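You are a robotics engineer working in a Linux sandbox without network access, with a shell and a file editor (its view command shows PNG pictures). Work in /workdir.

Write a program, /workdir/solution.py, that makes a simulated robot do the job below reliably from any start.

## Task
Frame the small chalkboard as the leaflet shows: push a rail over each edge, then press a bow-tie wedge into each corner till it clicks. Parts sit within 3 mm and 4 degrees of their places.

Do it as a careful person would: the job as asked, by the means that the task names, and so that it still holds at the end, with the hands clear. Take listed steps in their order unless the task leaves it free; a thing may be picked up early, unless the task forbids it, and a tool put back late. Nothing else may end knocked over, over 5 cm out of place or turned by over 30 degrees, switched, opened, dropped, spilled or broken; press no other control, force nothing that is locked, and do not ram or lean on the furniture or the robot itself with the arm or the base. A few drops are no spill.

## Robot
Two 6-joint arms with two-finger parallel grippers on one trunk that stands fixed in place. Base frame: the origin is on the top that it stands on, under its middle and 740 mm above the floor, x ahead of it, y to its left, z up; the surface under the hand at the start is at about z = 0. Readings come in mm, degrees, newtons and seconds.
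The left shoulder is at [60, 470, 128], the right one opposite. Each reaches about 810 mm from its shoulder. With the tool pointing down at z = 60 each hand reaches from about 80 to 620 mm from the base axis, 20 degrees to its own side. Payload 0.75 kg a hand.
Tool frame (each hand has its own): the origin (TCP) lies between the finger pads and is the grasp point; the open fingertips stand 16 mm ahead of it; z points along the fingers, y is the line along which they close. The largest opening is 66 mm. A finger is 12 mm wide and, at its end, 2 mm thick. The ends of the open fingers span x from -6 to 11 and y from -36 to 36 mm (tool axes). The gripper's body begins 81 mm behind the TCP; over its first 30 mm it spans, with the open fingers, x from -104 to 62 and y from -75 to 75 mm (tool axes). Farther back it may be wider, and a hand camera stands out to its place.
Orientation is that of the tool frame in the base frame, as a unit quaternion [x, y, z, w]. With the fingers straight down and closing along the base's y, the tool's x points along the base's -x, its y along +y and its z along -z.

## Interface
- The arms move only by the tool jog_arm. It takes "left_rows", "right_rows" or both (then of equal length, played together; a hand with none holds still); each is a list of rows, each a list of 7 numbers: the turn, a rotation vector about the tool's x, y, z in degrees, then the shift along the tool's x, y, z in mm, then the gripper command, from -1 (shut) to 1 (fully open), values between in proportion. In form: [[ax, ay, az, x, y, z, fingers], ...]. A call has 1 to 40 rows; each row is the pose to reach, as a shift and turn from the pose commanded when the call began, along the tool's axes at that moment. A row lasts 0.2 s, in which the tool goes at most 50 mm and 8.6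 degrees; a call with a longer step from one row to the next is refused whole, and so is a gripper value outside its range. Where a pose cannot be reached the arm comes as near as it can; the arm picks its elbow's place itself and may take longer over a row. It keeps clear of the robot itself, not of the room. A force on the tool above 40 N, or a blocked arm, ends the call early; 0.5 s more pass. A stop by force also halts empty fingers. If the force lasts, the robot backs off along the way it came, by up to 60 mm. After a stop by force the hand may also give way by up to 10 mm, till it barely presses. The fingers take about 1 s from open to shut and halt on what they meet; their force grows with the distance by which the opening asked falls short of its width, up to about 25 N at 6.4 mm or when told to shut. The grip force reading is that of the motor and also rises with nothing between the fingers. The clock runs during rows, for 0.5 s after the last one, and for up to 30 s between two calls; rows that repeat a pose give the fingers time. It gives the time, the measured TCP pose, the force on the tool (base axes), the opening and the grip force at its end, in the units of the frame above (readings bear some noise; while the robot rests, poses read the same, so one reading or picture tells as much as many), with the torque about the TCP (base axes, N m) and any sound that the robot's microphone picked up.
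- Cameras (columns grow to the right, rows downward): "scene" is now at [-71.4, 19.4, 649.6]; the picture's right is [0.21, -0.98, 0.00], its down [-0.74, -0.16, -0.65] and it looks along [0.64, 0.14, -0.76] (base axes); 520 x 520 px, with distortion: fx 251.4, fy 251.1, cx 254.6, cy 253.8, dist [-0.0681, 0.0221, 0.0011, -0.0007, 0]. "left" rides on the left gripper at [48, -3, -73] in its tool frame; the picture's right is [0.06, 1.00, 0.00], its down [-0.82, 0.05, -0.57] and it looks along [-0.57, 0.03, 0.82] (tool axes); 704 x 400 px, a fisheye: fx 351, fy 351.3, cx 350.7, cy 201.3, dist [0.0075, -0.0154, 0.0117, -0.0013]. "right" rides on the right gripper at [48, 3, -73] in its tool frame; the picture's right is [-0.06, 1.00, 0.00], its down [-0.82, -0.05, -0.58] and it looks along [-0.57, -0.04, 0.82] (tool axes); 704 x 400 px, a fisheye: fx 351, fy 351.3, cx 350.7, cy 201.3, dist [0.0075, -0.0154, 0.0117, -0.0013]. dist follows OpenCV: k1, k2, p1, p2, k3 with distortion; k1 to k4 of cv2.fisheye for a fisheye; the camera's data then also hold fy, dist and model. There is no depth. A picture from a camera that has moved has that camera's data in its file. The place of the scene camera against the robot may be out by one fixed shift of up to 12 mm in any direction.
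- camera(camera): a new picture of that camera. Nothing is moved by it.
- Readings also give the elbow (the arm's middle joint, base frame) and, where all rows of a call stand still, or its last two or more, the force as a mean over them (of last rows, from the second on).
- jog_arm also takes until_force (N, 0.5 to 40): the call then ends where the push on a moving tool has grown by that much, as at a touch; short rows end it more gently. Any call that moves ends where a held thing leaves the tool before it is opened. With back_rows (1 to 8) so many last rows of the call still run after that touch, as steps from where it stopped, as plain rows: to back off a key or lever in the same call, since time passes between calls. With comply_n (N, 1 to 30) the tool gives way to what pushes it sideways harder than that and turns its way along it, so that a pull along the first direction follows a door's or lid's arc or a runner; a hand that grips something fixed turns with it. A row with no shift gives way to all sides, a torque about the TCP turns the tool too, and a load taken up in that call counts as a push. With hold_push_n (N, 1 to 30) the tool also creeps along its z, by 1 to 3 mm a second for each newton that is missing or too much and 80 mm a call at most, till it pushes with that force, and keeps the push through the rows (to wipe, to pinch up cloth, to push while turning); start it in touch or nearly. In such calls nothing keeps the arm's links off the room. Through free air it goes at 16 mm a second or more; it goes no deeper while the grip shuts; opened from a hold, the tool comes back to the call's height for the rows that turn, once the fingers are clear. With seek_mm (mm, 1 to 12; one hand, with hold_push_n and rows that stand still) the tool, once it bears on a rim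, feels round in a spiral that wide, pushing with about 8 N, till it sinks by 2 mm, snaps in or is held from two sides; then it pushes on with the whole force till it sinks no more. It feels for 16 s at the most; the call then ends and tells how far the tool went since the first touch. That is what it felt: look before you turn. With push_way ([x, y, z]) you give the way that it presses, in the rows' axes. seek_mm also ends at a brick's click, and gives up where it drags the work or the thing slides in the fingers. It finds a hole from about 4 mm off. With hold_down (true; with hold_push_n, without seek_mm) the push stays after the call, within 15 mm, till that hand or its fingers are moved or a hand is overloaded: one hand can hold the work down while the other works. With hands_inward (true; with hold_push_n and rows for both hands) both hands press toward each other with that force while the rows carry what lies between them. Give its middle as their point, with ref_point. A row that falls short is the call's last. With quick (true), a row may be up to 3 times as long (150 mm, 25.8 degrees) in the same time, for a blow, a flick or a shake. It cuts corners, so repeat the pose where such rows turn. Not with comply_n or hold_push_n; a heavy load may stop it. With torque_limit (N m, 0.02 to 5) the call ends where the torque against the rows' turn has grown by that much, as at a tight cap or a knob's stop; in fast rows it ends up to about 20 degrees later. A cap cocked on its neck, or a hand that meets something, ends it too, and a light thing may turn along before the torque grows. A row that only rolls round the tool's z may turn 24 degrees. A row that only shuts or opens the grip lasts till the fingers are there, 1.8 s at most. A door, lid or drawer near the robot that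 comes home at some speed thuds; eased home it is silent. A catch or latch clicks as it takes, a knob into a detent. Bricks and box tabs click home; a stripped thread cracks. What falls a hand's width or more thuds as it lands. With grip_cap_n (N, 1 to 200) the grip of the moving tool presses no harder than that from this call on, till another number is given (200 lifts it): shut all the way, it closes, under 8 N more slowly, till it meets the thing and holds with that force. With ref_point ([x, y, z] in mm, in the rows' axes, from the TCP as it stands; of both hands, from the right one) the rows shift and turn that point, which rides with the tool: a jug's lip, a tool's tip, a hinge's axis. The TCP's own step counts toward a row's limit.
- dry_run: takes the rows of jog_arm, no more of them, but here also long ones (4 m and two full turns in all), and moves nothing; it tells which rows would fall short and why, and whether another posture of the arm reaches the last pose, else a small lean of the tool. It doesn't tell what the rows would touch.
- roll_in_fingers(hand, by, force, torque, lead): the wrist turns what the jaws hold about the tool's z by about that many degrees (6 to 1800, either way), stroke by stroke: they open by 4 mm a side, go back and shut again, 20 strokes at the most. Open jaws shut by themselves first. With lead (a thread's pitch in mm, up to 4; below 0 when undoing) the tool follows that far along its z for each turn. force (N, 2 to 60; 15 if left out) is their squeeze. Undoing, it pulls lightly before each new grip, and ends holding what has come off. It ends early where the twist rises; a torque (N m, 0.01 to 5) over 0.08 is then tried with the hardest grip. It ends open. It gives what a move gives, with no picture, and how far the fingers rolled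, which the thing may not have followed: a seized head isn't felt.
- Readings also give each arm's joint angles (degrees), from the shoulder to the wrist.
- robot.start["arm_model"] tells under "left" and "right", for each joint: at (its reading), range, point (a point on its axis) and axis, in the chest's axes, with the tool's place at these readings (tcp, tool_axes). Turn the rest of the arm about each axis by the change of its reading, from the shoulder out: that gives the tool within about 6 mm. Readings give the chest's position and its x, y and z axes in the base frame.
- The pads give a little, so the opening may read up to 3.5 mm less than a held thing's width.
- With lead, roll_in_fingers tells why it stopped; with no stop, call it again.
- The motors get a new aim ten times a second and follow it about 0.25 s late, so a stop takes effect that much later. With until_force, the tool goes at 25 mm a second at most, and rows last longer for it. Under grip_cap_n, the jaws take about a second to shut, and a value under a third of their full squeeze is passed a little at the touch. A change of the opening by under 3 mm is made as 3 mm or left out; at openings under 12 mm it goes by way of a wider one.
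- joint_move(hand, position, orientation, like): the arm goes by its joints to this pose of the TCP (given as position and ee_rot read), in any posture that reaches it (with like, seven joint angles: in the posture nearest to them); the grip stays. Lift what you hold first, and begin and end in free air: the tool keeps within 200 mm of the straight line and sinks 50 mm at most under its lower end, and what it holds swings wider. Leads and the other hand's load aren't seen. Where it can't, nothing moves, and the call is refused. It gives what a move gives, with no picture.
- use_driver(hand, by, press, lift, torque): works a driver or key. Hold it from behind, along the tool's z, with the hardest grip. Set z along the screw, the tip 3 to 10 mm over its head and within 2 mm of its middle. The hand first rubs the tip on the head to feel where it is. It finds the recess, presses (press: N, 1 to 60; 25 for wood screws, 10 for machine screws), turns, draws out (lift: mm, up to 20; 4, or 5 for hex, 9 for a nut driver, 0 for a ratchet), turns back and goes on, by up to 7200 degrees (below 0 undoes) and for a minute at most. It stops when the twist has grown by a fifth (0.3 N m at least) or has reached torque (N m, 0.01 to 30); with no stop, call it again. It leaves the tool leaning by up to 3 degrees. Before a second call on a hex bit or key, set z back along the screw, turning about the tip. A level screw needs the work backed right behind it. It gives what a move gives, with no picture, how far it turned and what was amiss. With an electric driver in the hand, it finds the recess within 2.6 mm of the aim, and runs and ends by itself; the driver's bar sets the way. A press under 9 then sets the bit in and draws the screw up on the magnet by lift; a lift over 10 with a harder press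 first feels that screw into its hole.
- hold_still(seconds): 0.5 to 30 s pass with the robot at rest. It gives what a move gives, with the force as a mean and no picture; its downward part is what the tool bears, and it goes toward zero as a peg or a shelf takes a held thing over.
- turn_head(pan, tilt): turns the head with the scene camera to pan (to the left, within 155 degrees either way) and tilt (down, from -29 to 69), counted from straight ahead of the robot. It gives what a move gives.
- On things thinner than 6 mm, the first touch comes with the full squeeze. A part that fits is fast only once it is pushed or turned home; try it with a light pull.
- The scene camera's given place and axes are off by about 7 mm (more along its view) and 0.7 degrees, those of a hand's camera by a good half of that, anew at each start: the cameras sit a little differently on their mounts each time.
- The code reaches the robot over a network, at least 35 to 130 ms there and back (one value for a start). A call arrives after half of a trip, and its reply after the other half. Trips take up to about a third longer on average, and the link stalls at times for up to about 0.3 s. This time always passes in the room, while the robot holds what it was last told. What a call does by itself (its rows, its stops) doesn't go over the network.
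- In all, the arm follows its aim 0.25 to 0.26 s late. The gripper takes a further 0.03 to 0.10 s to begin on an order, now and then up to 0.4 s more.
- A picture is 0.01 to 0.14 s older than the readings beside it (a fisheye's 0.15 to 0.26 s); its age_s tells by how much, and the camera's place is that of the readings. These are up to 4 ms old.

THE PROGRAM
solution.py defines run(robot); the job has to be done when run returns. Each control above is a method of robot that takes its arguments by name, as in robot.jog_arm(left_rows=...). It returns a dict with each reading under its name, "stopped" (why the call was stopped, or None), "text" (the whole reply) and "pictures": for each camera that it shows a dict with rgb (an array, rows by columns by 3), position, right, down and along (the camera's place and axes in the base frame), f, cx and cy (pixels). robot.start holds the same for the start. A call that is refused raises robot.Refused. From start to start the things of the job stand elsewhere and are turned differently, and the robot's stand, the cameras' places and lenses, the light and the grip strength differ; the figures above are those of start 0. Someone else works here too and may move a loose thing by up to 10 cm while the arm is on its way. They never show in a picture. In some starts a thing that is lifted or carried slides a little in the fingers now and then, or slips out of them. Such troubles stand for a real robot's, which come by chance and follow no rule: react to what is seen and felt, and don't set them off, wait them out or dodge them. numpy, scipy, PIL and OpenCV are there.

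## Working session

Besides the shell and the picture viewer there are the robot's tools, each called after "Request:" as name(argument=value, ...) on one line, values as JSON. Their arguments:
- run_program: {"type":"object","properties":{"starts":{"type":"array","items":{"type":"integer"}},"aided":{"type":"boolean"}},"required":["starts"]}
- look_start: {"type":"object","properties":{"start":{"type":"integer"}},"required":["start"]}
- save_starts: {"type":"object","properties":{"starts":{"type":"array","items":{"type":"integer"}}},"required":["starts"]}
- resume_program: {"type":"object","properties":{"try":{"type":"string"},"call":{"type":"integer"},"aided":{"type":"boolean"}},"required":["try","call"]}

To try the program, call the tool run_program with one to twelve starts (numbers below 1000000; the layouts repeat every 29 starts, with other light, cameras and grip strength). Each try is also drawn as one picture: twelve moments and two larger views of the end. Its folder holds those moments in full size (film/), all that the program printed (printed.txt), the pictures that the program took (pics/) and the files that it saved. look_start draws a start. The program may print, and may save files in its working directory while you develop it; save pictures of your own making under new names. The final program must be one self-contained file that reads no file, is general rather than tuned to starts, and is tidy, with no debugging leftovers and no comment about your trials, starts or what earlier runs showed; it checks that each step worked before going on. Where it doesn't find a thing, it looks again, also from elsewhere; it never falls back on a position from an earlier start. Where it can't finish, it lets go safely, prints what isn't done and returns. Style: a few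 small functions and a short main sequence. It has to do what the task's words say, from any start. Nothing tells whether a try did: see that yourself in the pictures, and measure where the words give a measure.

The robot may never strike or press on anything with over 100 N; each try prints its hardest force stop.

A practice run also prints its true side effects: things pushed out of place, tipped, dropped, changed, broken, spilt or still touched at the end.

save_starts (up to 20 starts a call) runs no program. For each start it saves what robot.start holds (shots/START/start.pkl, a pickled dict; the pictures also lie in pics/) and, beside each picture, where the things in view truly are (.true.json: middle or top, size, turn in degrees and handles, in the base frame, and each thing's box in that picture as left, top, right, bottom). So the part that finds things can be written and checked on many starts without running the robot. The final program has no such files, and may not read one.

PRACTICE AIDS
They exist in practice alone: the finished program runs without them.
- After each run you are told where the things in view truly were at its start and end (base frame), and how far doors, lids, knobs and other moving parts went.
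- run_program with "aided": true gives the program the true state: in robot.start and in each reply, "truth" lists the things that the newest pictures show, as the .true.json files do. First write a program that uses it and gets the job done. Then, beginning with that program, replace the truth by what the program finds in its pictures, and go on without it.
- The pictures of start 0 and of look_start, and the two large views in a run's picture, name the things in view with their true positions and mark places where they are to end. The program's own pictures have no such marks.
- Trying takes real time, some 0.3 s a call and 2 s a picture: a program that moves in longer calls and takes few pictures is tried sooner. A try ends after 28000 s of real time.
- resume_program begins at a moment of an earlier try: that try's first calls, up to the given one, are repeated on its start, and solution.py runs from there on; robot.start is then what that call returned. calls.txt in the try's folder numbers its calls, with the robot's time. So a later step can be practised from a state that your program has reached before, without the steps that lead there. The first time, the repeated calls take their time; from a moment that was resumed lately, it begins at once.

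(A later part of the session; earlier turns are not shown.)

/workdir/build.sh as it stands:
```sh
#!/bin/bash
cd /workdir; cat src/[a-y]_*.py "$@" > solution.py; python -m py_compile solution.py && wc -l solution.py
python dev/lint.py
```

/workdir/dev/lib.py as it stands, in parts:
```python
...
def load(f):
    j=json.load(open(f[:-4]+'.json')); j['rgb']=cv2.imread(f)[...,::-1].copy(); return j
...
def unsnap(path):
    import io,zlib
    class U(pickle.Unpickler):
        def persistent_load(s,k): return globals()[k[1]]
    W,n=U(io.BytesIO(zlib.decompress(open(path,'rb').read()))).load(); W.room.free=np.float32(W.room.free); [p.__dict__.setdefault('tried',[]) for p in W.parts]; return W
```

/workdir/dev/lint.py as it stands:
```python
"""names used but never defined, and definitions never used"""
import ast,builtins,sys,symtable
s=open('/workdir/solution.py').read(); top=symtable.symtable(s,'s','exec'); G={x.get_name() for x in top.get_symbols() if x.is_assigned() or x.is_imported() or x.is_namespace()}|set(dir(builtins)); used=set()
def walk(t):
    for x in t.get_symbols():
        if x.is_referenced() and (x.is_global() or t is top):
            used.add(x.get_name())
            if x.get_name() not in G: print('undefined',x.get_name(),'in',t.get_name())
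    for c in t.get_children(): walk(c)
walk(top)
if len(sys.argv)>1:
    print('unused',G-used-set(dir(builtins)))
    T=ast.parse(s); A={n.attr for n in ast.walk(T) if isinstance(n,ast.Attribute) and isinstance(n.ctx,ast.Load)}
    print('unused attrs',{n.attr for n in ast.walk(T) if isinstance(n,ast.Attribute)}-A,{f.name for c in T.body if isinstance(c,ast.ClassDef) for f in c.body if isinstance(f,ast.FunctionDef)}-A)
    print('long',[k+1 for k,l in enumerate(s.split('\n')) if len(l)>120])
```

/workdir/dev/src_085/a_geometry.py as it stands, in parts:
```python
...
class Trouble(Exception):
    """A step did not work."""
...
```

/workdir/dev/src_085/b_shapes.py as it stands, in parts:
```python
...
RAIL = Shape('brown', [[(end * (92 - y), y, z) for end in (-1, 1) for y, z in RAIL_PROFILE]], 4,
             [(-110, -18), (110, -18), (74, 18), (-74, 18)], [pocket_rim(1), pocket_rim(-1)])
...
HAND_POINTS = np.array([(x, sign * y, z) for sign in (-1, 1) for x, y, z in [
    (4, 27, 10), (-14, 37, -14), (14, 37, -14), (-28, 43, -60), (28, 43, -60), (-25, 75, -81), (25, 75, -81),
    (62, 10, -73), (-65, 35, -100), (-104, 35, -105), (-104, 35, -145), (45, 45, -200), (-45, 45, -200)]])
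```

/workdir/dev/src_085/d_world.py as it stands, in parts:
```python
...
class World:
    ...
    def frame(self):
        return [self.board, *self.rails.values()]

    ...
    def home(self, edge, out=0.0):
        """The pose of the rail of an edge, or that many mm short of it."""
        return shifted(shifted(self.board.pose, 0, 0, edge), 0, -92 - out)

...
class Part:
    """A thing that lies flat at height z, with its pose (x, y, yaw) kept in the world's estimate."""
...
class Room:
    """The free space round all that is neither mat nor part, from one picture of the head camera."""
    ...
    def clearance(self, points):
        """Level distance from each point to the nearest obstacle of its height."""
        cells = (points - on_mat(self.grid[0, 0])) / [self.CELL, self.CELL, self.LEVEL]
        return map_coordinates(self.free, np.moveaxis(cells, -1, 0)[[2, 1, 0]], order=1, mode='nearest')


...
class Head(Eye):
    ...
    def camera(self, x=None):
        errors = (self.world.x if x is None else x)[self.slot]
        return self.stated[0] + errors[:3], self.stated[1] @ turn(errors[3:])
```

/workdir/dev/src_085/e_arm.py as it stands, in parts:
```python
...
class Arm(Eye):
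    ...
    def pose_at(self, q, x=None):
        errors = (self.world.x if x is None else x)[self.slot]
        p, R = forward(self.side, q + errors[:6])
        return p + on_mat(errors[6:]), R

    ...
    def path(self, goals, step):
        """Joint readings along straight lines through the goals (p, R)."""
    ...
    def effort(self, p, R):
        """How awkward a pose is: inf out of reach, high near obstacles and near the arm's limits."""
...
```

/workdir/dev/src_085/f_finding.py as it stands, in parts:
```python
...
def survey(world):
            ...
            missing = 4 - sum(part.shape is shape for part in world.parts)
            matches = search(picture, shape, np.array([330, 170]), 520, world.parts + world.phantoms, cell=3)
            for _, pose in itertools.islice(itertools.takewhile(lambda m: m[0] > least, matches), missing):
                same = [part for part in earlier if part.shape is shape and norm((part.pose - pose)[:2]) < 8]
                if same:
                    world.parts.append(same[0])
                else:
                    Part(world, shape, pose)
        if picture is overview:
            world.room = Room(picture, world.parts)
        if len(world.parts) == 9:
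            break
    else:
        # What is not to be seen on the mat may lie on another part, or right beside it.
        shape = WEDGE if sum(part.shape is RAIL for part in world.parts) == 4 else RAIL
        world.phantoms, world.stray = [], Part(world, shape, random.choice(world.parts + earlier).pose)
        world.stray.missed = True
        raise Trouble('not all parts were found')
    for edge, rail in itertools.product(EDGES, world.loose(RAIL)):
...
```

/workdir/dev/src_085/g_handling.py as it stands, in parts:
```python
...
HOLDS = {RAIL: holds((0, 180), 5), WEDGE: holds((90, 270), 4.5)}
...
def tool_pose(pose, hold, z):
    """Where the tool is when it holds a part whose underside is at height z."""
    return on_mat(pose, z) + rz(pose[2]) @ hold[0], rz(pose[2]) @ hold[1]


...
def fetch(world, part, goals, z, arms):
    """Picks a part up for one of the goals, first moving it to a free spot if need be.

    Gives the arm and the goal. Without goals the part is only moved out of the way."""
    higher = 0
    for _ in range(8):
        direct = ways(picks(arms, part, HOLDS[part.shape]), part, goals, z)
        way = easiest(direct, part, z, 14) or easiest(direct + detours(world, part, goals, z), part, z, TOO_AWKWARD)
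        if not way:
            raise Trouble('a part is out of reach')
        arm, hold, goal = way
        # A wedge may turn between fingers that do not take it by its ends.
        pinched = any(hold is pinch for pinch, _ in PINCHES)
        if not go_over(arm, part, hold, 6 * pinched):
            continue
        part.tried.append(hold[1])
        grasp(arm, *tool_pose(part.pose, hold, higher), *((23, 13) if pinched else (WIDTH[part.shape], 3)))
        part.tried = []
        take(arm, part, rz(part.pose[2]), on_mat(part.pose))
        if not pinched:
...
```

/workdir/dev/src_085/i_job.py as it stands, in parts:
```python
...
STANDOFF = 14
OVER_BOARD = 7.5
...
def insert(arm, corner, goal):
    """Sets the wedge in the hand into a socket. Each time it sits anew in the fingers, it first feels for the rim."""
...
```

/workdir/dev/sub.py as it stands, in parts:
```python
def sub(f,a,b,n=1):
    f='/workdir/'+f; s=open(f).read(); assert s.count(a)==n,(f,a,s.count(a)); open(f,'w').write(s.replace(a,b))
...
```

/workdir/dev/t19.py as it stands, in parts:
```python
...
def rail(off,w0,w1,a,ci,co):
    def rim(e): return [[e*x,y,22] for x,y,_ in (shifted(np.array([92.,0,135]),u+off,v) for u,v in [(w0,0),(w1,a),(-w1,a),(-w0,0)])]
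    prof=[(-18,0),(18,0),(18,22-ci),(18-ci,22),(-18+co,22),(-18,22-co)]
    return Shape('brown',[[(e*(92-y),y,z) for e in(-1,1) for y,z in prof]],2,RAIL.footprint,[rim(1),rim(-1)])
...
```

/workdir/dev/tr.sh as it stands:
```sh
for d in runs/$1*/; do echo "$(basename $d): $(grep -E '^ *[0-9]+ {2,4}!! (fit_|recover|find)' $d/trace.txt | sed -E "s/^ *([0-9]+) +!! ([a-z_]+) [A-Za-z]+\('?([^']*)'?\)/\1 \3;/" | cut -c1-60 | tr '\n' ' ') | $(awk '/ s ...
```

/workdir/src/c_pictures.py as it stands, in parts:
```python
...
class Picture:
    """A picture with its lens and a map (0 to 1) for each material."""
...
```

View /workdir/runs/088_start194/film.png

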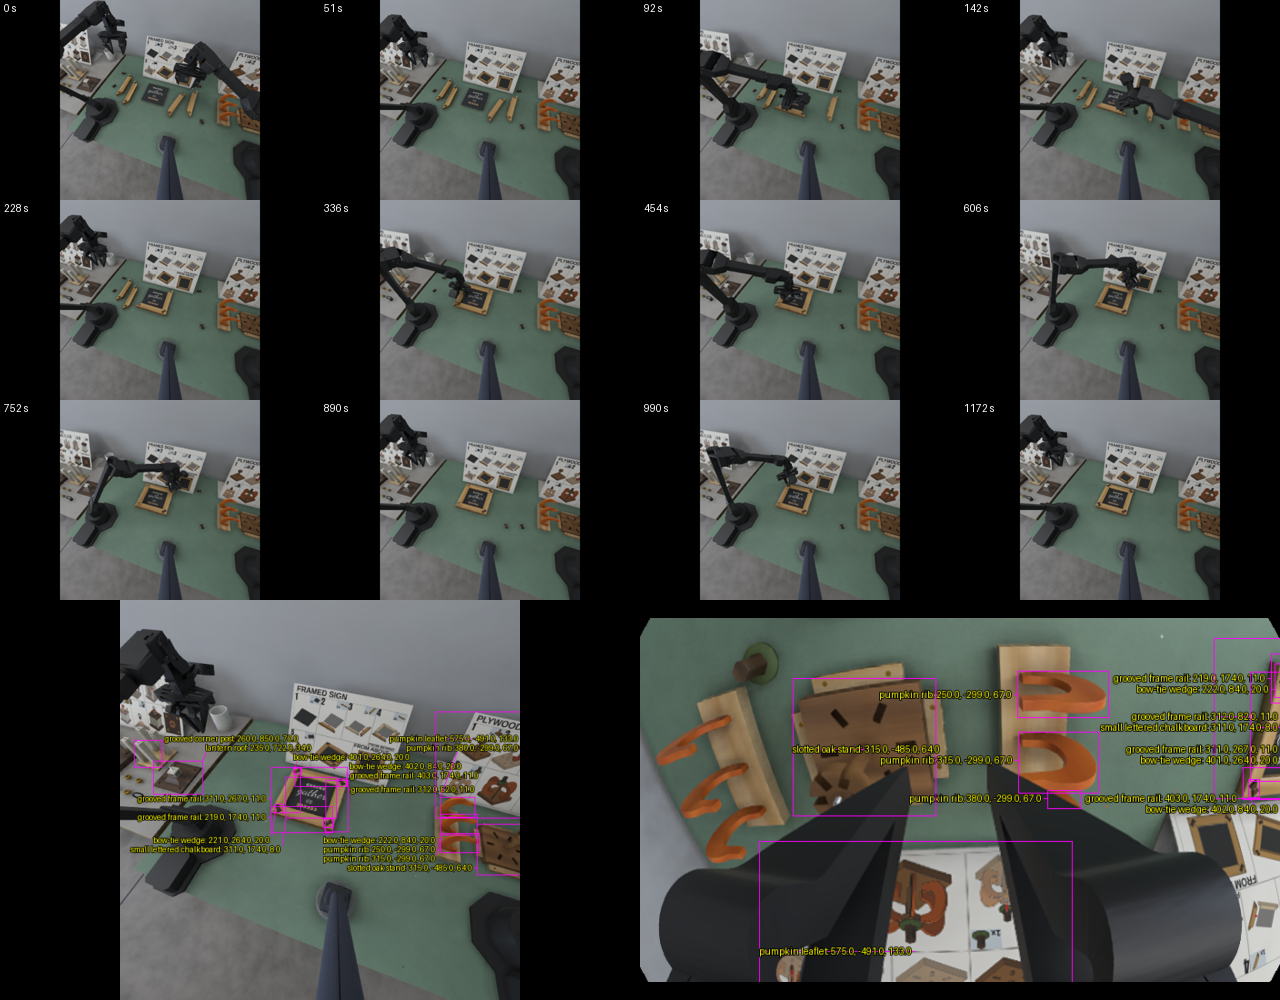

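```bash
cd /workdir && python - <<'E'
import json,glob
for s in (20,1006,1035):
    for f in glob.glob(f'shots/{s}/**/*.true.json',recursive=True):
        j=json.load(open(f)); j=j if isinstance(j,list) else j.get('things',j)
        for t in j:
            if 'leaflet' in str(t): print(s,f[-22:],str(t)[:150])
E
grep -l "pumpkin leaflet" runs/0[78]*_start{78,107,136,165,194}/*.txt 2>/dev/null; ls runs/088_start194
```

```text
20 cs/000_scene.true.json {'name': 'frame leaflet', 'centre': [544.0, 127.0, 133.0], 'size': [420.0, 193.0, 265.0], 'yaw': -91.0, 'tilt': 0, 'foot_top_z': [0.0, 265.0], 'box': 
20 cs/000_right.true.json {'name': 'frame leaflet', 'centre': [544.0, 127.0, 133.0], 'size': [420.0, 193.0, 265.0], 'yaw': -91.0, 'tilt': 0, 'foot_top_z': [0.0, 265.0], 'box': 
20 ics/000_left.true.json {'name': 'frame leaflet', 'centre': [544.0, 127.0, 133.0], 'size': [420.0, 193.0, 265.0], 'yaw': -91.0, 'tilt': 0, 'foot_top_z': [0.0, 265.0], 'box': 
1006 cs/000_scene.true.json {'name': 'frame leaflet', 'centre': [544.0, 127.0, 133.0], 'size': [420.0, 193.0, 265.0], 'yaw': -91.0, 'tilt': 0, 'foot_top_z': [0.0, 265.0], 'box': 
1006 cs/000_right.true.json {'name': 'frame leaflet', 'centre': [544.0, 127.0, 133.0], 'size': [420.0, 193.0, 265.0], 'yaw': -91.0, 'tilt': 0, 'foot_top_z': [0.0, 265.0], 'box': 
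1006 ics/000_left.true.json {'name': 'frame leaflet', 'centre': [544.0, 127.0, 133.0], 'size': [420.0, 193.0, 265.0], 'yaw': -91.0, 'tilt': 0, 'foot_top_z': [0.0, 265.0], 'box': 
1035 cs/000_scene.true.json {'name': 'pumpkin leaflet', 'centre': [569.0, -485.0, 133.0], 'size': [420.0, 193.0, 265.0], 'yaw': -90.0, 'tilt': 0, 'foot_top_z': [0.0, 265.0], 'box
1035 cs/000_scene.true.json {'name': 'frame leaflet', 'centre': [544.0, 127.0, 133.0], 'size': [420.0, 193.0, 265.0], 'yaw': -91.0, 'tilt': 0, 'foot_top_z': [0.0, 265.0], 'box': 
1035 cs/000_right.true.json {'name': 'pumpkin leaflet', 'centre': [569.0, -485.0, 133.0], 'size': [420.0, 193.0, 265.0], 'yaw': -90.0, 'tilt': 0, 'foot_top_z': [0.0, 265.0], 'box
1035 cs/000_right.true.json {'name': 'frame leaflet', 'centre': [544.0, 127.0, 133.0], 'size': [420.0, 193.0, 265.0], 'yaw': -91.0, 'tilt': 0, 'foot_top_z': [0.0, 265.0], 'box': 
1035 ics/000_left.true.json {'name': 'pumpkin leaflet', 'centre': [569.0, -485.0, 133.0], 'size': [420.0, 193.0, 265.0], 'yaw': -90.0, 'tilt': 0, 'foot_top_z': [0.0, 265.0], 'box
1035 ics/000_left.true.json {'name': 'frame leaflet', 'centre': [544.0, 127.0, 133.0], 'size': [420.0, 193.0, 265.0], 'yaw': -91.0, 'tilt': 0, 'foot_top_z': [0.0, 265.0], 'box': 
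130.snap
178.snap
222.snap
24.snap
332.snap
438.snap
580.snap
69.snap
calls.txt
film
film.png
log.pkl
mov.pkl
pics
printed.txt
snd.pkl
solution.py
trace.txt
```

```bash
cd /workdir/dev && cat > t130.py <<'E'
from lib import *
fs=sorted(glob.glob('../runs/088_start194/pics/*scene.png'),key=lambda f:int(os.path.basename(f).split('_')[0]))
ref=None
for f in fs[1:]:
    im=cv2.imread(f,0).astype(np.float32); c=im[270:350,450:520]
    if ref is None: ref=c
    print(os.path.basename(f),np.round(cv2.phaseCorrelate(ref.copy(),c.copy())[0],2))
M=pickle.load(open('../runs/088_start194/snd.pkl','rb'))
W=unsnap('../runs/088_start194/438.snap')
for m in M:
    if m['arm']=='right':
        p,R=W.right.pose_at(m['q']); pts=p+HAND_POINTS@R.T
        print(m['call'],m['tag'],m['by'],p.round(),'F',m['F'],'clear %.0f'%W.room.clearance(pts).min()) if m['call']>440 or m['call']<5 else 0
E
python t130.py
```

```text
005_scene.png [0. 0.]
033_scene.png [ 0.03 -0.08]
089_scene.png [0.02 0.04]
159_scene.png [-0.02 -0.  ]
212_scene.png [-0.02  0.01]
288_scene.png [-0.01 -0.01]
381_scene.png [0.06 0.05]
514_scene.png [-0.01  0.04]
555_scene.png [ 0.06 -0.1 ]
639_scene.png [ 0.   -0.06]
1  move [ 244. -377.  258.] F [-0.2  0.2  0. ] clear 73
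469 fetch move [ 507. -137.   70.] F [4.7 3.7 1.9] clear 15
470 fetch open_to [ 507. -137.   70.] F [3.1 1.8 1.1] clear 15
474 fetch move [ 500. -140.   65.] F [-2.9 -0.3 -1.9] clear 17
475 fetch open_to [ 500. -140.   65.] F [-1.8 -0.9 -2.9] clear 16
477 grasp move [ 495. -130.   43.] F [-1.2  0.4  0. ] clear 15
478 grasp move [ 494. -127.   20.] F [-2.8 -2.6  0.9] clear 13
479 grasp ease [ 494. -127.   21.] F [-3.5 -2.3 -0.7] clear 12
480 grasp open_to [ 494. -127.   22.] F [ 2.   0.9 -0.7] clear 12
481 fetch move [ 499. -137.   69.] F [4.  1.4 0.5] clear 19
483 fetch move [181. -23.  68.] F [-0.4 -2.6 -1.7] clear 21
484 set_down move [191. -15.  49.] F [-1.4 -2.6 -0.5] clear 22
485 set_down move [192. -16.  21.] F [-0.2  0.1  8.3] clear 22
486 release open_to [192. -16.  20.] F [-0.2  1.4  2.1] clear 23
487 release move [183. -22.  67.] F [1.1 4.2 0.3] clear 22
489 easiest move [ 240. -381.  258.] F [-1.4 -0.1 -0.6] clear 71
495 let_go open_to [ 240. -381.  259.] F [-0.3  0.5 -1.2] clear 71
```

```bash
cd /workdir/dev && sed -i 's/im\[270:350,450:520\]/im[150:235,435:520]/; /^M=pickle/,$d' t130.py && python t130.py; cd ..; sed -n 330,358p runs/088_start194/trace.txt | cut -c1-170
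```

```text
005_scene.png [0. 0.]
033_scene.png [-0.    0.01]
089_scene.png [0.01 0.01]
159_scene.png [ 0.01 -0.01]
212_scene.png [-0.01 -0.01]
288_scene.png [-0.01  0.01]
381_scene.png [ 0.01 -0.  ]
514_scene.png [ 0.01 -0.  ]
555_scene.png [ 1.58 -1.41]
639_scene.png [ 1.61 -1.43]
466     -> B[312.05 179.83   1.43] R[220.25 178.18 -88.28] R[314.1   87.73   1.19] R[403.89 182.19  91.67] R[ 309.01  271.9  -178.82] W[223.29  88.58 -43.77] W[ 403.73   
466    fetch  W[ 501. -118.  108.] ([399.16 271.93 136.42] [399.16 271.93 316.42]) 16 (left)
466      easiest () W[ 501. -118.  108.] 16 14
466       -> None 0.0s
466      detours  W[ 501. -118.  108.] ([399.16 271.93 136.42] [399.16 271.93 316.42]) 16
466       -> <48> 0.1s
466      easiest <48> W[ 501. -118.  108.] 16 300
468       -> (right [-8.85  0.   21.16]y180l-20s0 [198 -12  30]) 0.0s
470      look right W[ 501. -118.  108.]
471        measure False [0.24 0.08 0.39]  W[ 501. -118.  108.] jit 0.02 0.00
471        measure True [0.95 0.92 0.97]  W[ 491.95 -119.94  110.79] jit 0.01 0.00
471       -> False 0.4s
471      easiest () W[ 491.95 -119.94  110.79] 16 14
471       -> None 0.0s
471      detours  W[ 491.95 -119.94  110.79] ([399.16 271.93 136.42] [399.16 271.93 316.42]) 16
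471       -> <48> 0.0s
471      easiest <48> W[ 491.95 -119.94  110.79] 16 300
473       -> (right [-8.85  0.   21.16]y180l-20s0 [198 -12  30]) 0.0s
475      look right W[ 491.95 -119.94  110.79]
476        measure True [0.88 0.75 1.  ]  W[ 491.87 -119.84  111.02] jit 0.07 0.02
476       -> True 0.2s
476      grasp right [ 495.05 -128.11   21.16] y-69l-20s0 23 13
477        . move True z 41.2 miss [-0.22 -1.58  1.43] [ 0.14  0.09 -0.2 ] F [-1.2  0.4  0. ]
478        . move True z 21.2 miss [-1.26  0.53 -0.69] [-0.14  0.48 -0.01] F [-2.8 -2.6  0.9]
483      set_down right [191.17 -15.11  21.57] y-150l-20s-0
484        . move True z 48.6 miss [-0.31  0.29  0.28] [ 0.09 -0.24  0.2 ] F [-1.4 -2.6 -0.5]
485        . move True z 20.6 miss [ 0.77 -0.72  0.34] [-0.11 -0.31 -0.17] F [-0.2  0.1  8.3]
485        release right
487      look right W[198.9  -12.78  29.83]
```

```bash
cd /workdir/dev && cat > t131.py <<'E'
from lib import *
M=pickle.load(open('../runs/088_start194/snd.pkl','rb'))
W=unsnap('../runs/088_start194/438.snap')
extra=np.array([(-104,y,z) for z in(-105,-145,-175) for y in(-35,-12,12,35)])
for m in M:
    if m['arm']=='right' and m['call'] in(469,474,478,481):
        p,R=W.right.pose_at(m['q']); pts=p+extra@R.T
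        print(m['call'],W.room.clearance(pts).round(),'\n',pts[4:8].round().tolist())
for z in (60,100,140,180):
    g=np.array([[[x,y,z] for y in range(-320,-230,10)] for x in range(500,620,20)],float); print(z); print(W.room.clearance(g).round())
E
python t131.py
```

```text
469 [30. 11. 12. 27. 21. 23. -2. 15. 11. 19. 11.  9.] 
 [[520.0, -289.0, 170.0], [542.0, -281.0, 170.0], [565.0, -274.0, 170.0], [587.0, -267.0, 170.0]]
474 [30. 10. 11. 27. 21. 22.  0. 17. 11. 19.  9. 10.] 
 [[520.0, -289.0, 166.0], [541.0, -281.0, 166.0], [564.0, -273.0, 166.0], [585.0, -265.0, 166.0]]
478 [16. 14. 22. 31. 26.  8. 10. 27. 23. 14.  5. 19.] 
 [[515.0, -277.0, 121.0], [536.0, -269.0, 121.0], [559.0, -260.0, 121.0], [580.0, -252.0, 121.0]]
481 [32. 14. 14. 30. 23. 24.  6. 19. 14. 22. 11. 13.] 
 [[520.0, -287.0, 170.0], [541.0, -279.0, 170.0], [564.0, -270.0, 170.0], [585.0, -262.0, 170.0]]
60
[[-15.  -5.  10.  10.  10.  11.  18.  27.  36.]
 [-21. -16. -15. -15. -11.  -5.  10.  20.  30.]
 [-38. -35. -35. -25. -15.  -5.  10.  20.  30.]
 [-55. -45. -35. -25. -15.  -5.  10.  20.  30.]
 [-55. -45. -35. -25. -15.  -5.  10.  20.  30.]
 [-51. -45. -35. -25. -15.  -5.  10.  20.  30.]]
100
[[-15.  -5.  10.  20.  30.  30.  34.  39.  46.]
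 [-15.  -5.  10.  10.  10.  11.  18.  27.  36.]
 [-21. -16. -15. -15. -11.  -5.  10.  20.  30.]
 [-38. -35. -35. -25. -15.  -5.  10.  20.  30.]
 [-36. -28. -22. -20. -15.  -5.  10.  20.  30.]
 [-27. -18. -10.   5.   5.   5.  11.  21.  30.]]
140
[[ -5.  -5.  10.  20.  30.  40.  50.  56.  61.]
 [-14.  -5.  10.  20.  30.  30.  34.  39.  46.]
 [-15.  -5.  10.  10.  10.  11.  18.  27.  36.]
 [-21. -16. -15. -15. -10.   5.  15.  25.  35.]
 [-36. -28. -21. -11.  -5.  10.  20.  29.  38.]
 [-27. -18. -10.   5.  11.  18.  27.  36.  45.]]
180
[[  5.  -5.  10.  20.  30.  40.  50.  60.  70.]
 [ -5.  -5.  10.  20.  30.  40.  50.  58.  64.]
 [-14.  -5.  10.  20.  30.  32.  36.  42.  50.]
 [-15.  -5.  10.  10.  10.  14.  22.  32.  41.]
 [-21. -16. -15. -11.  -5.  10.  20.  30.  40.]
 [-27. -18. -10.   5.  11.  18.  27.  36.  45.]]
```

```bash
cd /workdir && python - <<'E'
import sys; sys.path.insert(0,'dev')
from sub import *
sub('src/b_shapes.py',"""    (62, 10, -73), (-65, 35, -100), (-104, 35, -105), (-104, 35, -145), (45, 45, -200), (-45, 45, -200)]])
""","""    (62, 10, -73), (-65, 35, -100), (-104, 35, -105), (-104, 35, -145), (-104, 11, -145), (45, 45, -200),
    (-45, 45, -200)]])
""")
sub('src/g_handling.py',"""        if not way:
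            raise Trouble('a part is out of reach')
""","""        if not way:
            world.phantoms.append(part)  # it may be something else that only looks like a part
            raise Trouble('a part is out of reach')
""")
E
cat > dev/fault1.py <<'E'

_steer1=steer; FAULT=[1]
def steer(world,rail,along,goal):
    if FAULT and world.rails.get(90) is rail:
        FAULT.pop(); world.rails.pop(90); rail.missed=True; raise Trouble('a part is not where it was')
    return _steer1(world,rail,along,goal)
E
./build.sh dev/hooks.py dev/fault1.py >/dev/null
```

```text
(no output)
```

Request:
run_program(starts=[192,194])

```text
start 192: the program ran to its end; ended at 391 s after 198 calls; force stops 0; side effects: none; picture: runs/089_start192/film.png
truly, at the start (base frame, mm): grooved frame rail middle [348.0, 401.0, 11.0], turned -172.0 degrees; grooved frame rail middle [297.0, -23.0, 11.0], turned -4.0 degrees; grooved frame rail middle [351.0, -112.0, 11.0], turned 4.0 degrees; grooved frame rail middle [279.0, 275.0, 11.0], turned 173.0 degrees; bow-tie wedge middle [331.0, 474.0, 7.0], turned 83.0 degrees; bow-tie wedge middle [451.0, 492.0, 7.0], turned -87.0 degrees; bow-tie wedge middle [290.0, -221.0, 7.0], turned -119.0 degrees; bow-tie wedge middle [228.0, 60.0, 7.0], turned 65.0 degrees; pumpkin rib middle [365.0, -349.0, 67.0], turned 90.0 degrees; pumpkin rib middle [430.0, -349.0, 67.0], turned 90.0 degrees; slotted oak stand middle [365.0, -535.0, 64.0], turned -90.0 degrees; pumpkin rib middle [300.0, -349.0, 67.0], turned 90.0 degrees; pumpkin leaflet middle [619.0, -535.0, 133.0], turned -90.0 degrees; frame leaflet middle [591.0, 212.0, 133.0], turned -93.0 degrees; small lettered chalkboard middle [360.0, 125.0, 8.0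], turned -90.0 degrees; lantern roof middle [285.0, 672.0, 34.0], turned -88.0 degrees
truly, at the end (base frame, mm): grooved frame rail middle [348.0, 401.0, 11.0], turned -172.0 degrees; grooved frame rail middle [266.0, 127.0, 11.0], turned -91.0 degrees; grooved frame rail middle [358.0, 35.0, 11.0], turned 0.0 degrees; grooved frame rail middle [466.0, 125.0, 11.0], turned 90.0 degrees; bow-tie wedge middle [331.0, 474.0, 7.0], turned 83.0 degrees; bow-tie wedge middle [451.0, 492.0, 7.0], turned -87.0 degrees; bow-tie wedge middle [290.0, -221.0, 7.0], turned -119.0 degrees; bow-tie wedge middle [162.0, 19.0, 7.0], turned -45.0 degrees; pumpkin rib middle [300.0, -349.0, 67.0], turned 90.0 degrees; pumpkin rib middle [365.0, -349.0, 67.0], turned 90.0 degrees; pumpkin rib middle [430.0, -349.0, 67.0], turned 90.0 degrees; slotted oak stand middle [365.0, -535.0, 64.0], turned -90.0 degrees; lantern roof middle [285.0, 672.0, 34.0], turned -88.0 degrees; carrying ring middle [150.0, 730.0, 24.0], turned -60.0 degrees; grooved corner post middle [310.0, 800.0, 70.0], turned 0.0 degrees; grooved corner post middle [380.0, 800.0, 70.0], turned 90.0 degrees
Gave up: the frame is out of reach. Not done: push on rail 3, push on rail 4, press in wedge 1, press in wedge 2, press in wedge 3, press in wedge 4
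cpu 42.781807226 calls 198 pics 43

start 194: the program ran to its end; ended at 290 s after 157 calls; force stops 0; side effects: none; picture: runs/089_start194/film.png
truly, at the start (base frame, mm): grooved frame rail middle [314.0, 424.0, 11.0], turned -179.0 degrees; grooved frame rail middle [274.0, 14.0, 11.0], turned -18.0 degrees; grooved frame rail middle [318.0, -90.0, 11.0], turned -5.0 degrees; grooved frame rail middle [264.0, 347.0, 11.0], turned -177.0 degrees; bow-tie wedge middle [278.0, 507.0, 7.0], turned 110.0 degrees; bow-tie wedge middle [426.0, 504.0, 7.0], turned 34.0 degrees; bow-tie wedge middle [488.0, -126.0, 7.0], turned 66.0 degrees; bow-tie wedge middle [203.0, -174.0, 7.0], turned -20.0 degrees; small lettered chalkboard middle [310.0, 175.0, 8.0], turned -90.0 degrees; frame leaflet middle [544.0, 127.0, 133.0], turned -91.0 degrees; pumpkin rib middle [315.0, -299.0, 67.0], turned 90.0 degrees; pumpkin rib middle [250.0, -299.0, 67.0], turned 90.0 degrees; pumpkin rib middle [380.0, -299.0, 67.0], turned 90.0 degrees; lantern roof middle [235.0, 722.0, 34.0], turned -88.0 degrees
truly, at the end (base frame, mm): grooved frame rail middle [314.0, 424.0, 11.0], turned -179.0 degrees; grooved frame rail middle [221.0, 175.0, 11.0], turned -90.0 degrees; grooved frame rail middle [313.0, 84.0, 11.0], turned 1.0 degrees; grooved frame rail middle [420.0, 176.0, 11.0], turned 91.0 degrees; bow-tie wedge middle [278.0, 507.0, 7.0], turned 110.0 degrees; bow-tie wedge middle [426.0, 504.0, 7.0], turned 34.0 degrees; bow-tie wedge middle [488.0, -126.0, 7.0], turned 66.0 degrees; bow-tie wedge middle [203.0, -174.0, 7.0], turned -20.0 degrees; pumpkin rib middle [250.0, -299.0, 67.0], turned 90.0 degrees; pumpkin rib middle [315.0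, -299.0, 67.0], turned 90.0 degrees; pumpkin rib middle [380.0, -299.0, 67.0], turned 90.0 degrees; slotted oak stand middle [315.0, -485.0, 64.0], turned -90.0 degrees; lantern roof middle [235.0, 722.0, 34.0], turned -88.0 degrees; pumpkin leaflet middle [569.0, -485.0, 133.0], turned -90.0 degrees; small lettered chalkboard middle [313.0, 176.0, 8.0], turned -89.0 degrees; grooved corner post middle [260.0, 850.0, 70.0], turned 0.0 degrees
Gave up: the frame is out of reach. Not done: push on rail 3, push on rail 4, press in wedge 1, press in wedge 2, press in wedge 3, press in wedge 4
cpu 29.962363389 calls 157 pics 35
```

```bash
cd /workdir && bash dev/tr.sh 089 | cut -c1-260; grep -n -A14 "!! fit_rail" runs/089_start192/trace.txt | cut -c1-230 | head -50; grep "> (right" runs/089_start194/trace.txt
```

```text
089_start192: 179 a part is not where it was; 197 the frame is out of reach; 198 the frame is out of reach; 198 the frame is out of reach; 198 the frame is out of reach; 198 the frame is out of reach; 198 the frame is out of reach; 198 the frame is out of reac
089_start194: 150 a part is not where it was; 157 the frame is out of reach; 157 the frame is out of reach; 157 the frame is out of reach; 157 the frame is out of reach; 157 the frame is out of reach; 157 the frame is out of reach; 157 the frame is out of reac
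160:179    !! fit_rail Trouble('a part is not where it was')
161-179  let_go right
162-179  let_go left
163-180  fit_rail  90
164-180    lay_rail  90
165-180      survey 
166-182        board 0.77 [9. 9.] 0.1
167-197       -> B[363.96 129.28  -0.05] R[271.42 129.11 -90.33] R[363.88  37.46  -0.17] R[357. 404. 189.] W[ 294. -217.   96.] W[336. 476. 132.] W[456. 494. 132.] W[167.53  19.95   0.34] R[471.33 127.67  90.07] 21.9s
168-197    steer  R[471.33 127.67  90.07] 0 
169-197      !! steer Trouble('the frame is out of reach')
170:197    !! fit_rail Trouble('the frame is out of reach')
171-197  let_go right
172-197  let_go left
173-198  fit_rail  90
174-198    steer  R[471.33 127.67  90.07] 0 
175-198      !! steer Trouble('the frame is out of reach')
176:198    !! fit_rail Trouble('the frame is out of reach')
177-198  let_go right
178-198  let_go left
179-198  fit_rail  90
180-198    steer  R[471.33 127.67  90.07] 0 
181-198      !! steer Trouble('the frame is out of reach')
182:198    !! fit_rail Trouble('the frame is out of reach')
183-198  let_go right
184-198  let_go left
185-198  fit_rail  90
186-198    steer  R[471.33 127.67  90.07] 0 
187-198      !! steer Trouble('the frame is out of reach')
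188:198    !! fit_rail Trouble('the frame is out of reach')
189-198  let_go right
190-198  let_go left
191-198  fit_rail  90
192-198    steer  R[471.33 127.67  90.07] 0 
193-198      !! steer Trouble('the frame is out of reach')
194:198    !! fit_rail Trouble('the frame is out of reach')
195-198  let_go right
196-198  let_go left
197-198  fit_rail  90
198-198    steer  R[471.33 127.67  90.07] 0 
199-198      !! steer Trouble('the frame is out of reach')
200:198    !! fit_rail Trouble('the frame is out of reach')
201-198  let_go right
202-198  let_go left
203-198  fit_rail  90
204-198    steer  R[471.33 127.67  90.07] 0 
205-198      !! steer Trouble('the frame is out of reach')
206:198    !! fit_rail Trouble('the frame is out of reach')
207-198  let_go right
208-198  let_go left
209-198  fit_rail  90
 89         -> (right [-10.91   0.    21.  ]y180l-30s0 [319.49  73.76   1.78]) 1.9s
```

```bash
cd /workdir && grep -n "phantoms.append\|-104, 11\|-1.8, 0.15\|r + b - 2" src/*.py | cut -c1-170; grep -A9 -m1 "!! fit_rail" runs/089_start194/trace.txt | cut -c1-240; cd dev; cat > t132.py <<'E'
from lib import *
for run,call,rail in (('089_start192',180,[471.33,127.67,90.07]),('089_start194',151,None)):
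    d='../runs/'+run
    snap=max(glob.glob(d+'/*.snap'),key=lambda f:int(os.path.basename(f)[:-5])); W=unsnap(snap)
    fs=sorted(glob.glob(d+'/pics/*scene.png'),key=lambda f:int(os.path.basename(f).split('_')[0]))
    ov=[f for f in fs if np.allclose(load(f)['along'],load(fs[1])['along'],atol=.02)][-1]
    P=Picture(load(ov)); W.head.stated=P.p,P.R; P.p,P.R=W.head.camera()
    pose=W.home(90,STANDOFF); known=W.frame(); new=Part(W,RAIL,pose)
    for name,parts in (('without rail',known),('with rail',known+[new])):
        W.room=Room(P,parts)
        print(run,os.path.basename(ov),name,'least effort %.0f'%min(W.left.effort(*tool_pose(pose,(t+[0,0,OVER_BOARD],M),0)) for (t,M),_ in HOLDS[RAIL]))
E
python t132.py
```

```text
src/b_shapes.py:84:    (62, 10, -73), (-65, 35, -100), (-104, 35, -105), (-104, 35, -145), (-104, 11, -145), (45, 45, -200),
src/c_pictures.py:23:        green = (r + b - 2 * g < -0.14) & (r < g) & (b < g + 0.1) & (g > 3.8)
src/c_pictures.py:36:            'brown': np.maximum(above(red, 0.25, 0.035), glint_on_wood) * above(light, -1.8, 0.15),
src/g_handling.py:230:            world.phantoms.append(part)  # it may be something else that only looks like a part
src/h_fallen.py:144:            world.phantoms.append(part)
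150    !! fit_rail Trouble('a part is not where it was')
150  let_go right
150  let_go left
151  fit_rail  90
151    lay_rail  90
151      survey 
153        board 0.77 [9. 6.] -1.6
157       -> B[312.6  179.91   1.65] R[221.07 177.5  -88.85] R[314.6   87.89   1.36] R[315. 434. 183.] W[ 492. -121.  108.] W[ 213. -172.   24.] W[426. 518.  84.] W[276. 518. 156.] R[420.45 182.54  91.81] 9.8s
157    steer  R[420.45 182.54  91.81] 0 
157      !! steer Trouble('the frame is out of reach')
089_start192 215_scene.png without rail least effort 855
089_start192 215_scene.png with rail least effort 10
089_start194 182_scene.png without rail least effort 806
089_start194 182_scene.png with rail least effort 21
```

```bash
cd /workdir && python - <<'E'
import sys; sys.path.insert(0,'dev')
from sub import *
sub('src/f_finding.py',"""        if picture is overview:
            world.room = Room(picture, world.parts)
""","""        world.room = Room(overview, world.parts)
""")
E
./build.sh dev/hooks.py dev/fault1.py >/dev/null
```

```text
(no output)
```

Request:
run_program(starts=[192,194])

```text
start 192: the program ran to its end; ended at 1198 s after 666 calls; force stops 0; side effects: none; picture: runs/090_start192/film.png
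truly, at the start (base frame, mm): grooved frame rail middle [348.0, 401.0, 11.0], turned -172.0 degrees; grooved frame rail middle [297.0, -23.0, 11.0], turned -4.0 degrees; grooved frame rail middle [351.0, -112.0, 11.0], turned 4.0 degrees; grooved frame rail middle [279.0, 275.0, 11.0], turned 173.0 degrees; bow-tie wedge middle [331.0, 474.0, 7.0], turned 83.0 degrees; bow-tie wedge middle [451.0, 492.0, 7.0], turned -87.0 degrees; bow-tie wedge middle [290.0, -221.0, 7.0], turned -119.0 degrees; bow-tie wedge middle [228.0, 60.0, 7.0], turned 65.0 degrees; pumpkin rib middle [365.0, -349.0, 67.0], turned 90.0 degrees; pumpkin rib middle [430.0, -349.0, 67.0], turned 90.0 degrees; slotted oak stand middle [365.0, -535.0, 64.0], turned -90.0 degrees; pumpkin rib middle [300.0, -349.0, 67.0], turned 90.0 degrees; pumpkin leaflet middle [619.0, -535.0, 133.0], turned -90.0 degrees; frame leaflet middle [591.0, 212.0, 133.0], turned -93.0 degrees; small lettered chalkboard middle [360.0, 125.0, 8.0], turned -90.0 degrees; lantern roof middle [285.0, 672.0, 34.0], turned -88.0 degrees
truly, at the end (base frame, mm): grooved frame rail middle [361.0, 219.0, 11.0], turned 180.0 degrees; grooved frame rail middle [268.0, 127.0, 11.0], turned -90.0 degrees; grooved frame rail middle [360.0, 34.0, 11.0], turned 0.0 degrees; grooved frame rail middle [453.0, 126.0, 11.0], turned 90.0 degrees; bow-tie wedge middle [270.0, 37.0, 20.0], turned -90.0 degrees; bow-tie wedge middle [450.0, 36.0, 20.0], turned 180.0 degrees; bow-tie wedge middle [271.0, 217.0, 20.0], turned 0.0 degrees; bow-tie wedge middle [451.0, 216.0, 20.0], turned 90.0 degrees; pumpkin rib middle [300.0, -349.0, 67.0], turned 90.0 degrees; pumpkin rib middle [365.0, -349.0, 67.0], turned 90.0 degrees; pumpkin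 rib middle [430.0, -349.0, 67.0], turned 90.0 degrees; slotted oak stand middle [365.0, -535.0, 64.0], turned -90.0 degrees; lantern roof middle [285.0, 672.0, 34.0], turned -88.0 degrees; carrying ring middle [150.0, 730.0, 24.0], turned -60.0 degrees; grooved corner post middle [310.0, 800.0, 70.0], turned 0.0 degrees; grooved corner post middle [380.0, 800.0, 70.0], turned 90.0 degrees
The chalkboard is framed.
cpu 74.766018808 calls 666 pics 93

start 194: the program ran to its end; ended at 1216 s after 694 calls; force stops 0; side effects: none; picture: runs/090_start194/film.png
truly, at the start (base frame, mm): grooved frame rail middle [314.0, 424.0, 11.0], turned -179.0 degrees; grooved frame rail middle [274.0, 14.0, 11.0], turned -18.0 degrees; grooved frame rail middle [318.0, -90.0, 11.0], turned -5.0 degrees; grooved frame rail middle [264.0, 347.0, 11.0], turned -177.0 degrees; bow-tie wedge middle [278.0, 507.0, 7.0], turned 110.0 degrees; bow-tie wedge middle [426.0, 504.0, 7.0], turned 34.0 degrees; bow-tie wedge middle [488.0, -126.0, 7.0], turned 66.0 degrees; bow-tie wedge middle [203.0, -174.0, 7.0], turned -20.0 degrees; small lettered chalkboard middle [310.0, 175.0, 8.0], turned -90.0 degrees; frame leaflet middle [544.0, 127.0, 133.0], turned -91.0 degrees; pumpkin rib middle [315.0, -299.0, 67.0], turned 90.0 degrees; pumpkin rib middle [250.0, -299.0, 67.0], turned 90.0 degrees; pumpkin rib middle [380.0, -299.0, 67.0], turned 90.0 degrees; lantern roof middle [235.0, 722.0, 34.0], turned -88.0 degrees
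truly, at the end (base frame, mm): grooved frame rail middle [312.0, 269.0, 11.0], turned 180.0 degrees; grooved frame rail middle [219.0, 178.0, 11.0], turned -90.0 degrees; grooved frame rail middle [311.0, 85.0, 11.0], turned 0.0 degrees; grooved frame rail middle [403.0, 176.0, 11.0], turned 90.0 degrees; bow-tie wedge middle [220.0, 88.0, 20.0], turned -91.0 degrees; bow-tie wedge middle [401.0, 86.0, 20.0], turned 179.0 degrees; bow-tie wedge middle [401.0, 266.0, 20.0], turned 89.0 degrees; bow-tie wedge middle [222.0, 268.0, 20.0], turned 180.0 degrees; pumpkin rib middle [250.0, -299.0, 67.0], turned 90.0 degrees; pumpkin rib middle [315.0, -299.0, 67.0], turned 90.0 degrees; pumpkin rib middle [380.0, -299.0, 67.0], turned 90.0 degrees; slotted oak stand middle [315.0, -485.0, 64.0], turned -90.0 degrees; lantern roof middle [235.0, 722.0, 34.0], turned -88.0 degrees; pumpkin leaflet middle [569.0, -485.0, 133.0], turned -90.0 degrees; small lettered chalkboard middle [311.0, 176.0, 8.0], turned -90.0 degrees; grooved corner post middle [260.0, 850.0, 70.0], turned 0.0 degrees
The chalkboard is framed.
cpu 66.107001512 calls 694 pics 95
```

```bash
cd /workdir && bash dev/tr.sh 090 | cut -c1-260; grep "> (right" runs/090_start194/trace.txt | cut -c1-120
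```

```text
090_start192: 185 a part is not where it was; 190 a part is out of reach;  |  [0.6] 2.9* [0.9] 2.0* [-0.7] 4.4* [0.0] 4.4*
090_start194: 141 a part is not where it was; 163 a part is not where it was;  |  [1.5] 3.3* [1.3] 2.8* [0.1] 3.5* [0.8] 4.3*
 90         -> (right [-10.91   0.    21.  ]y180l-30s0 [319.14  73.92   1.73]) 1.9s
471       -> (right [-3.99  0.   24.  ]y0l30s0 [198 -12   0]) 0.0s
477       -> (right [-3.99  0.   24.  ]y0l30s0 [198 -12   0]) 0.0s
```

```bash
cd /workdir && rm -rf dev/src_090 && cp -r src dev/src_090 && ./build.sh dev/hooks.py >/dev/null; grep -c FAULT solution.py
```

```text
0
```

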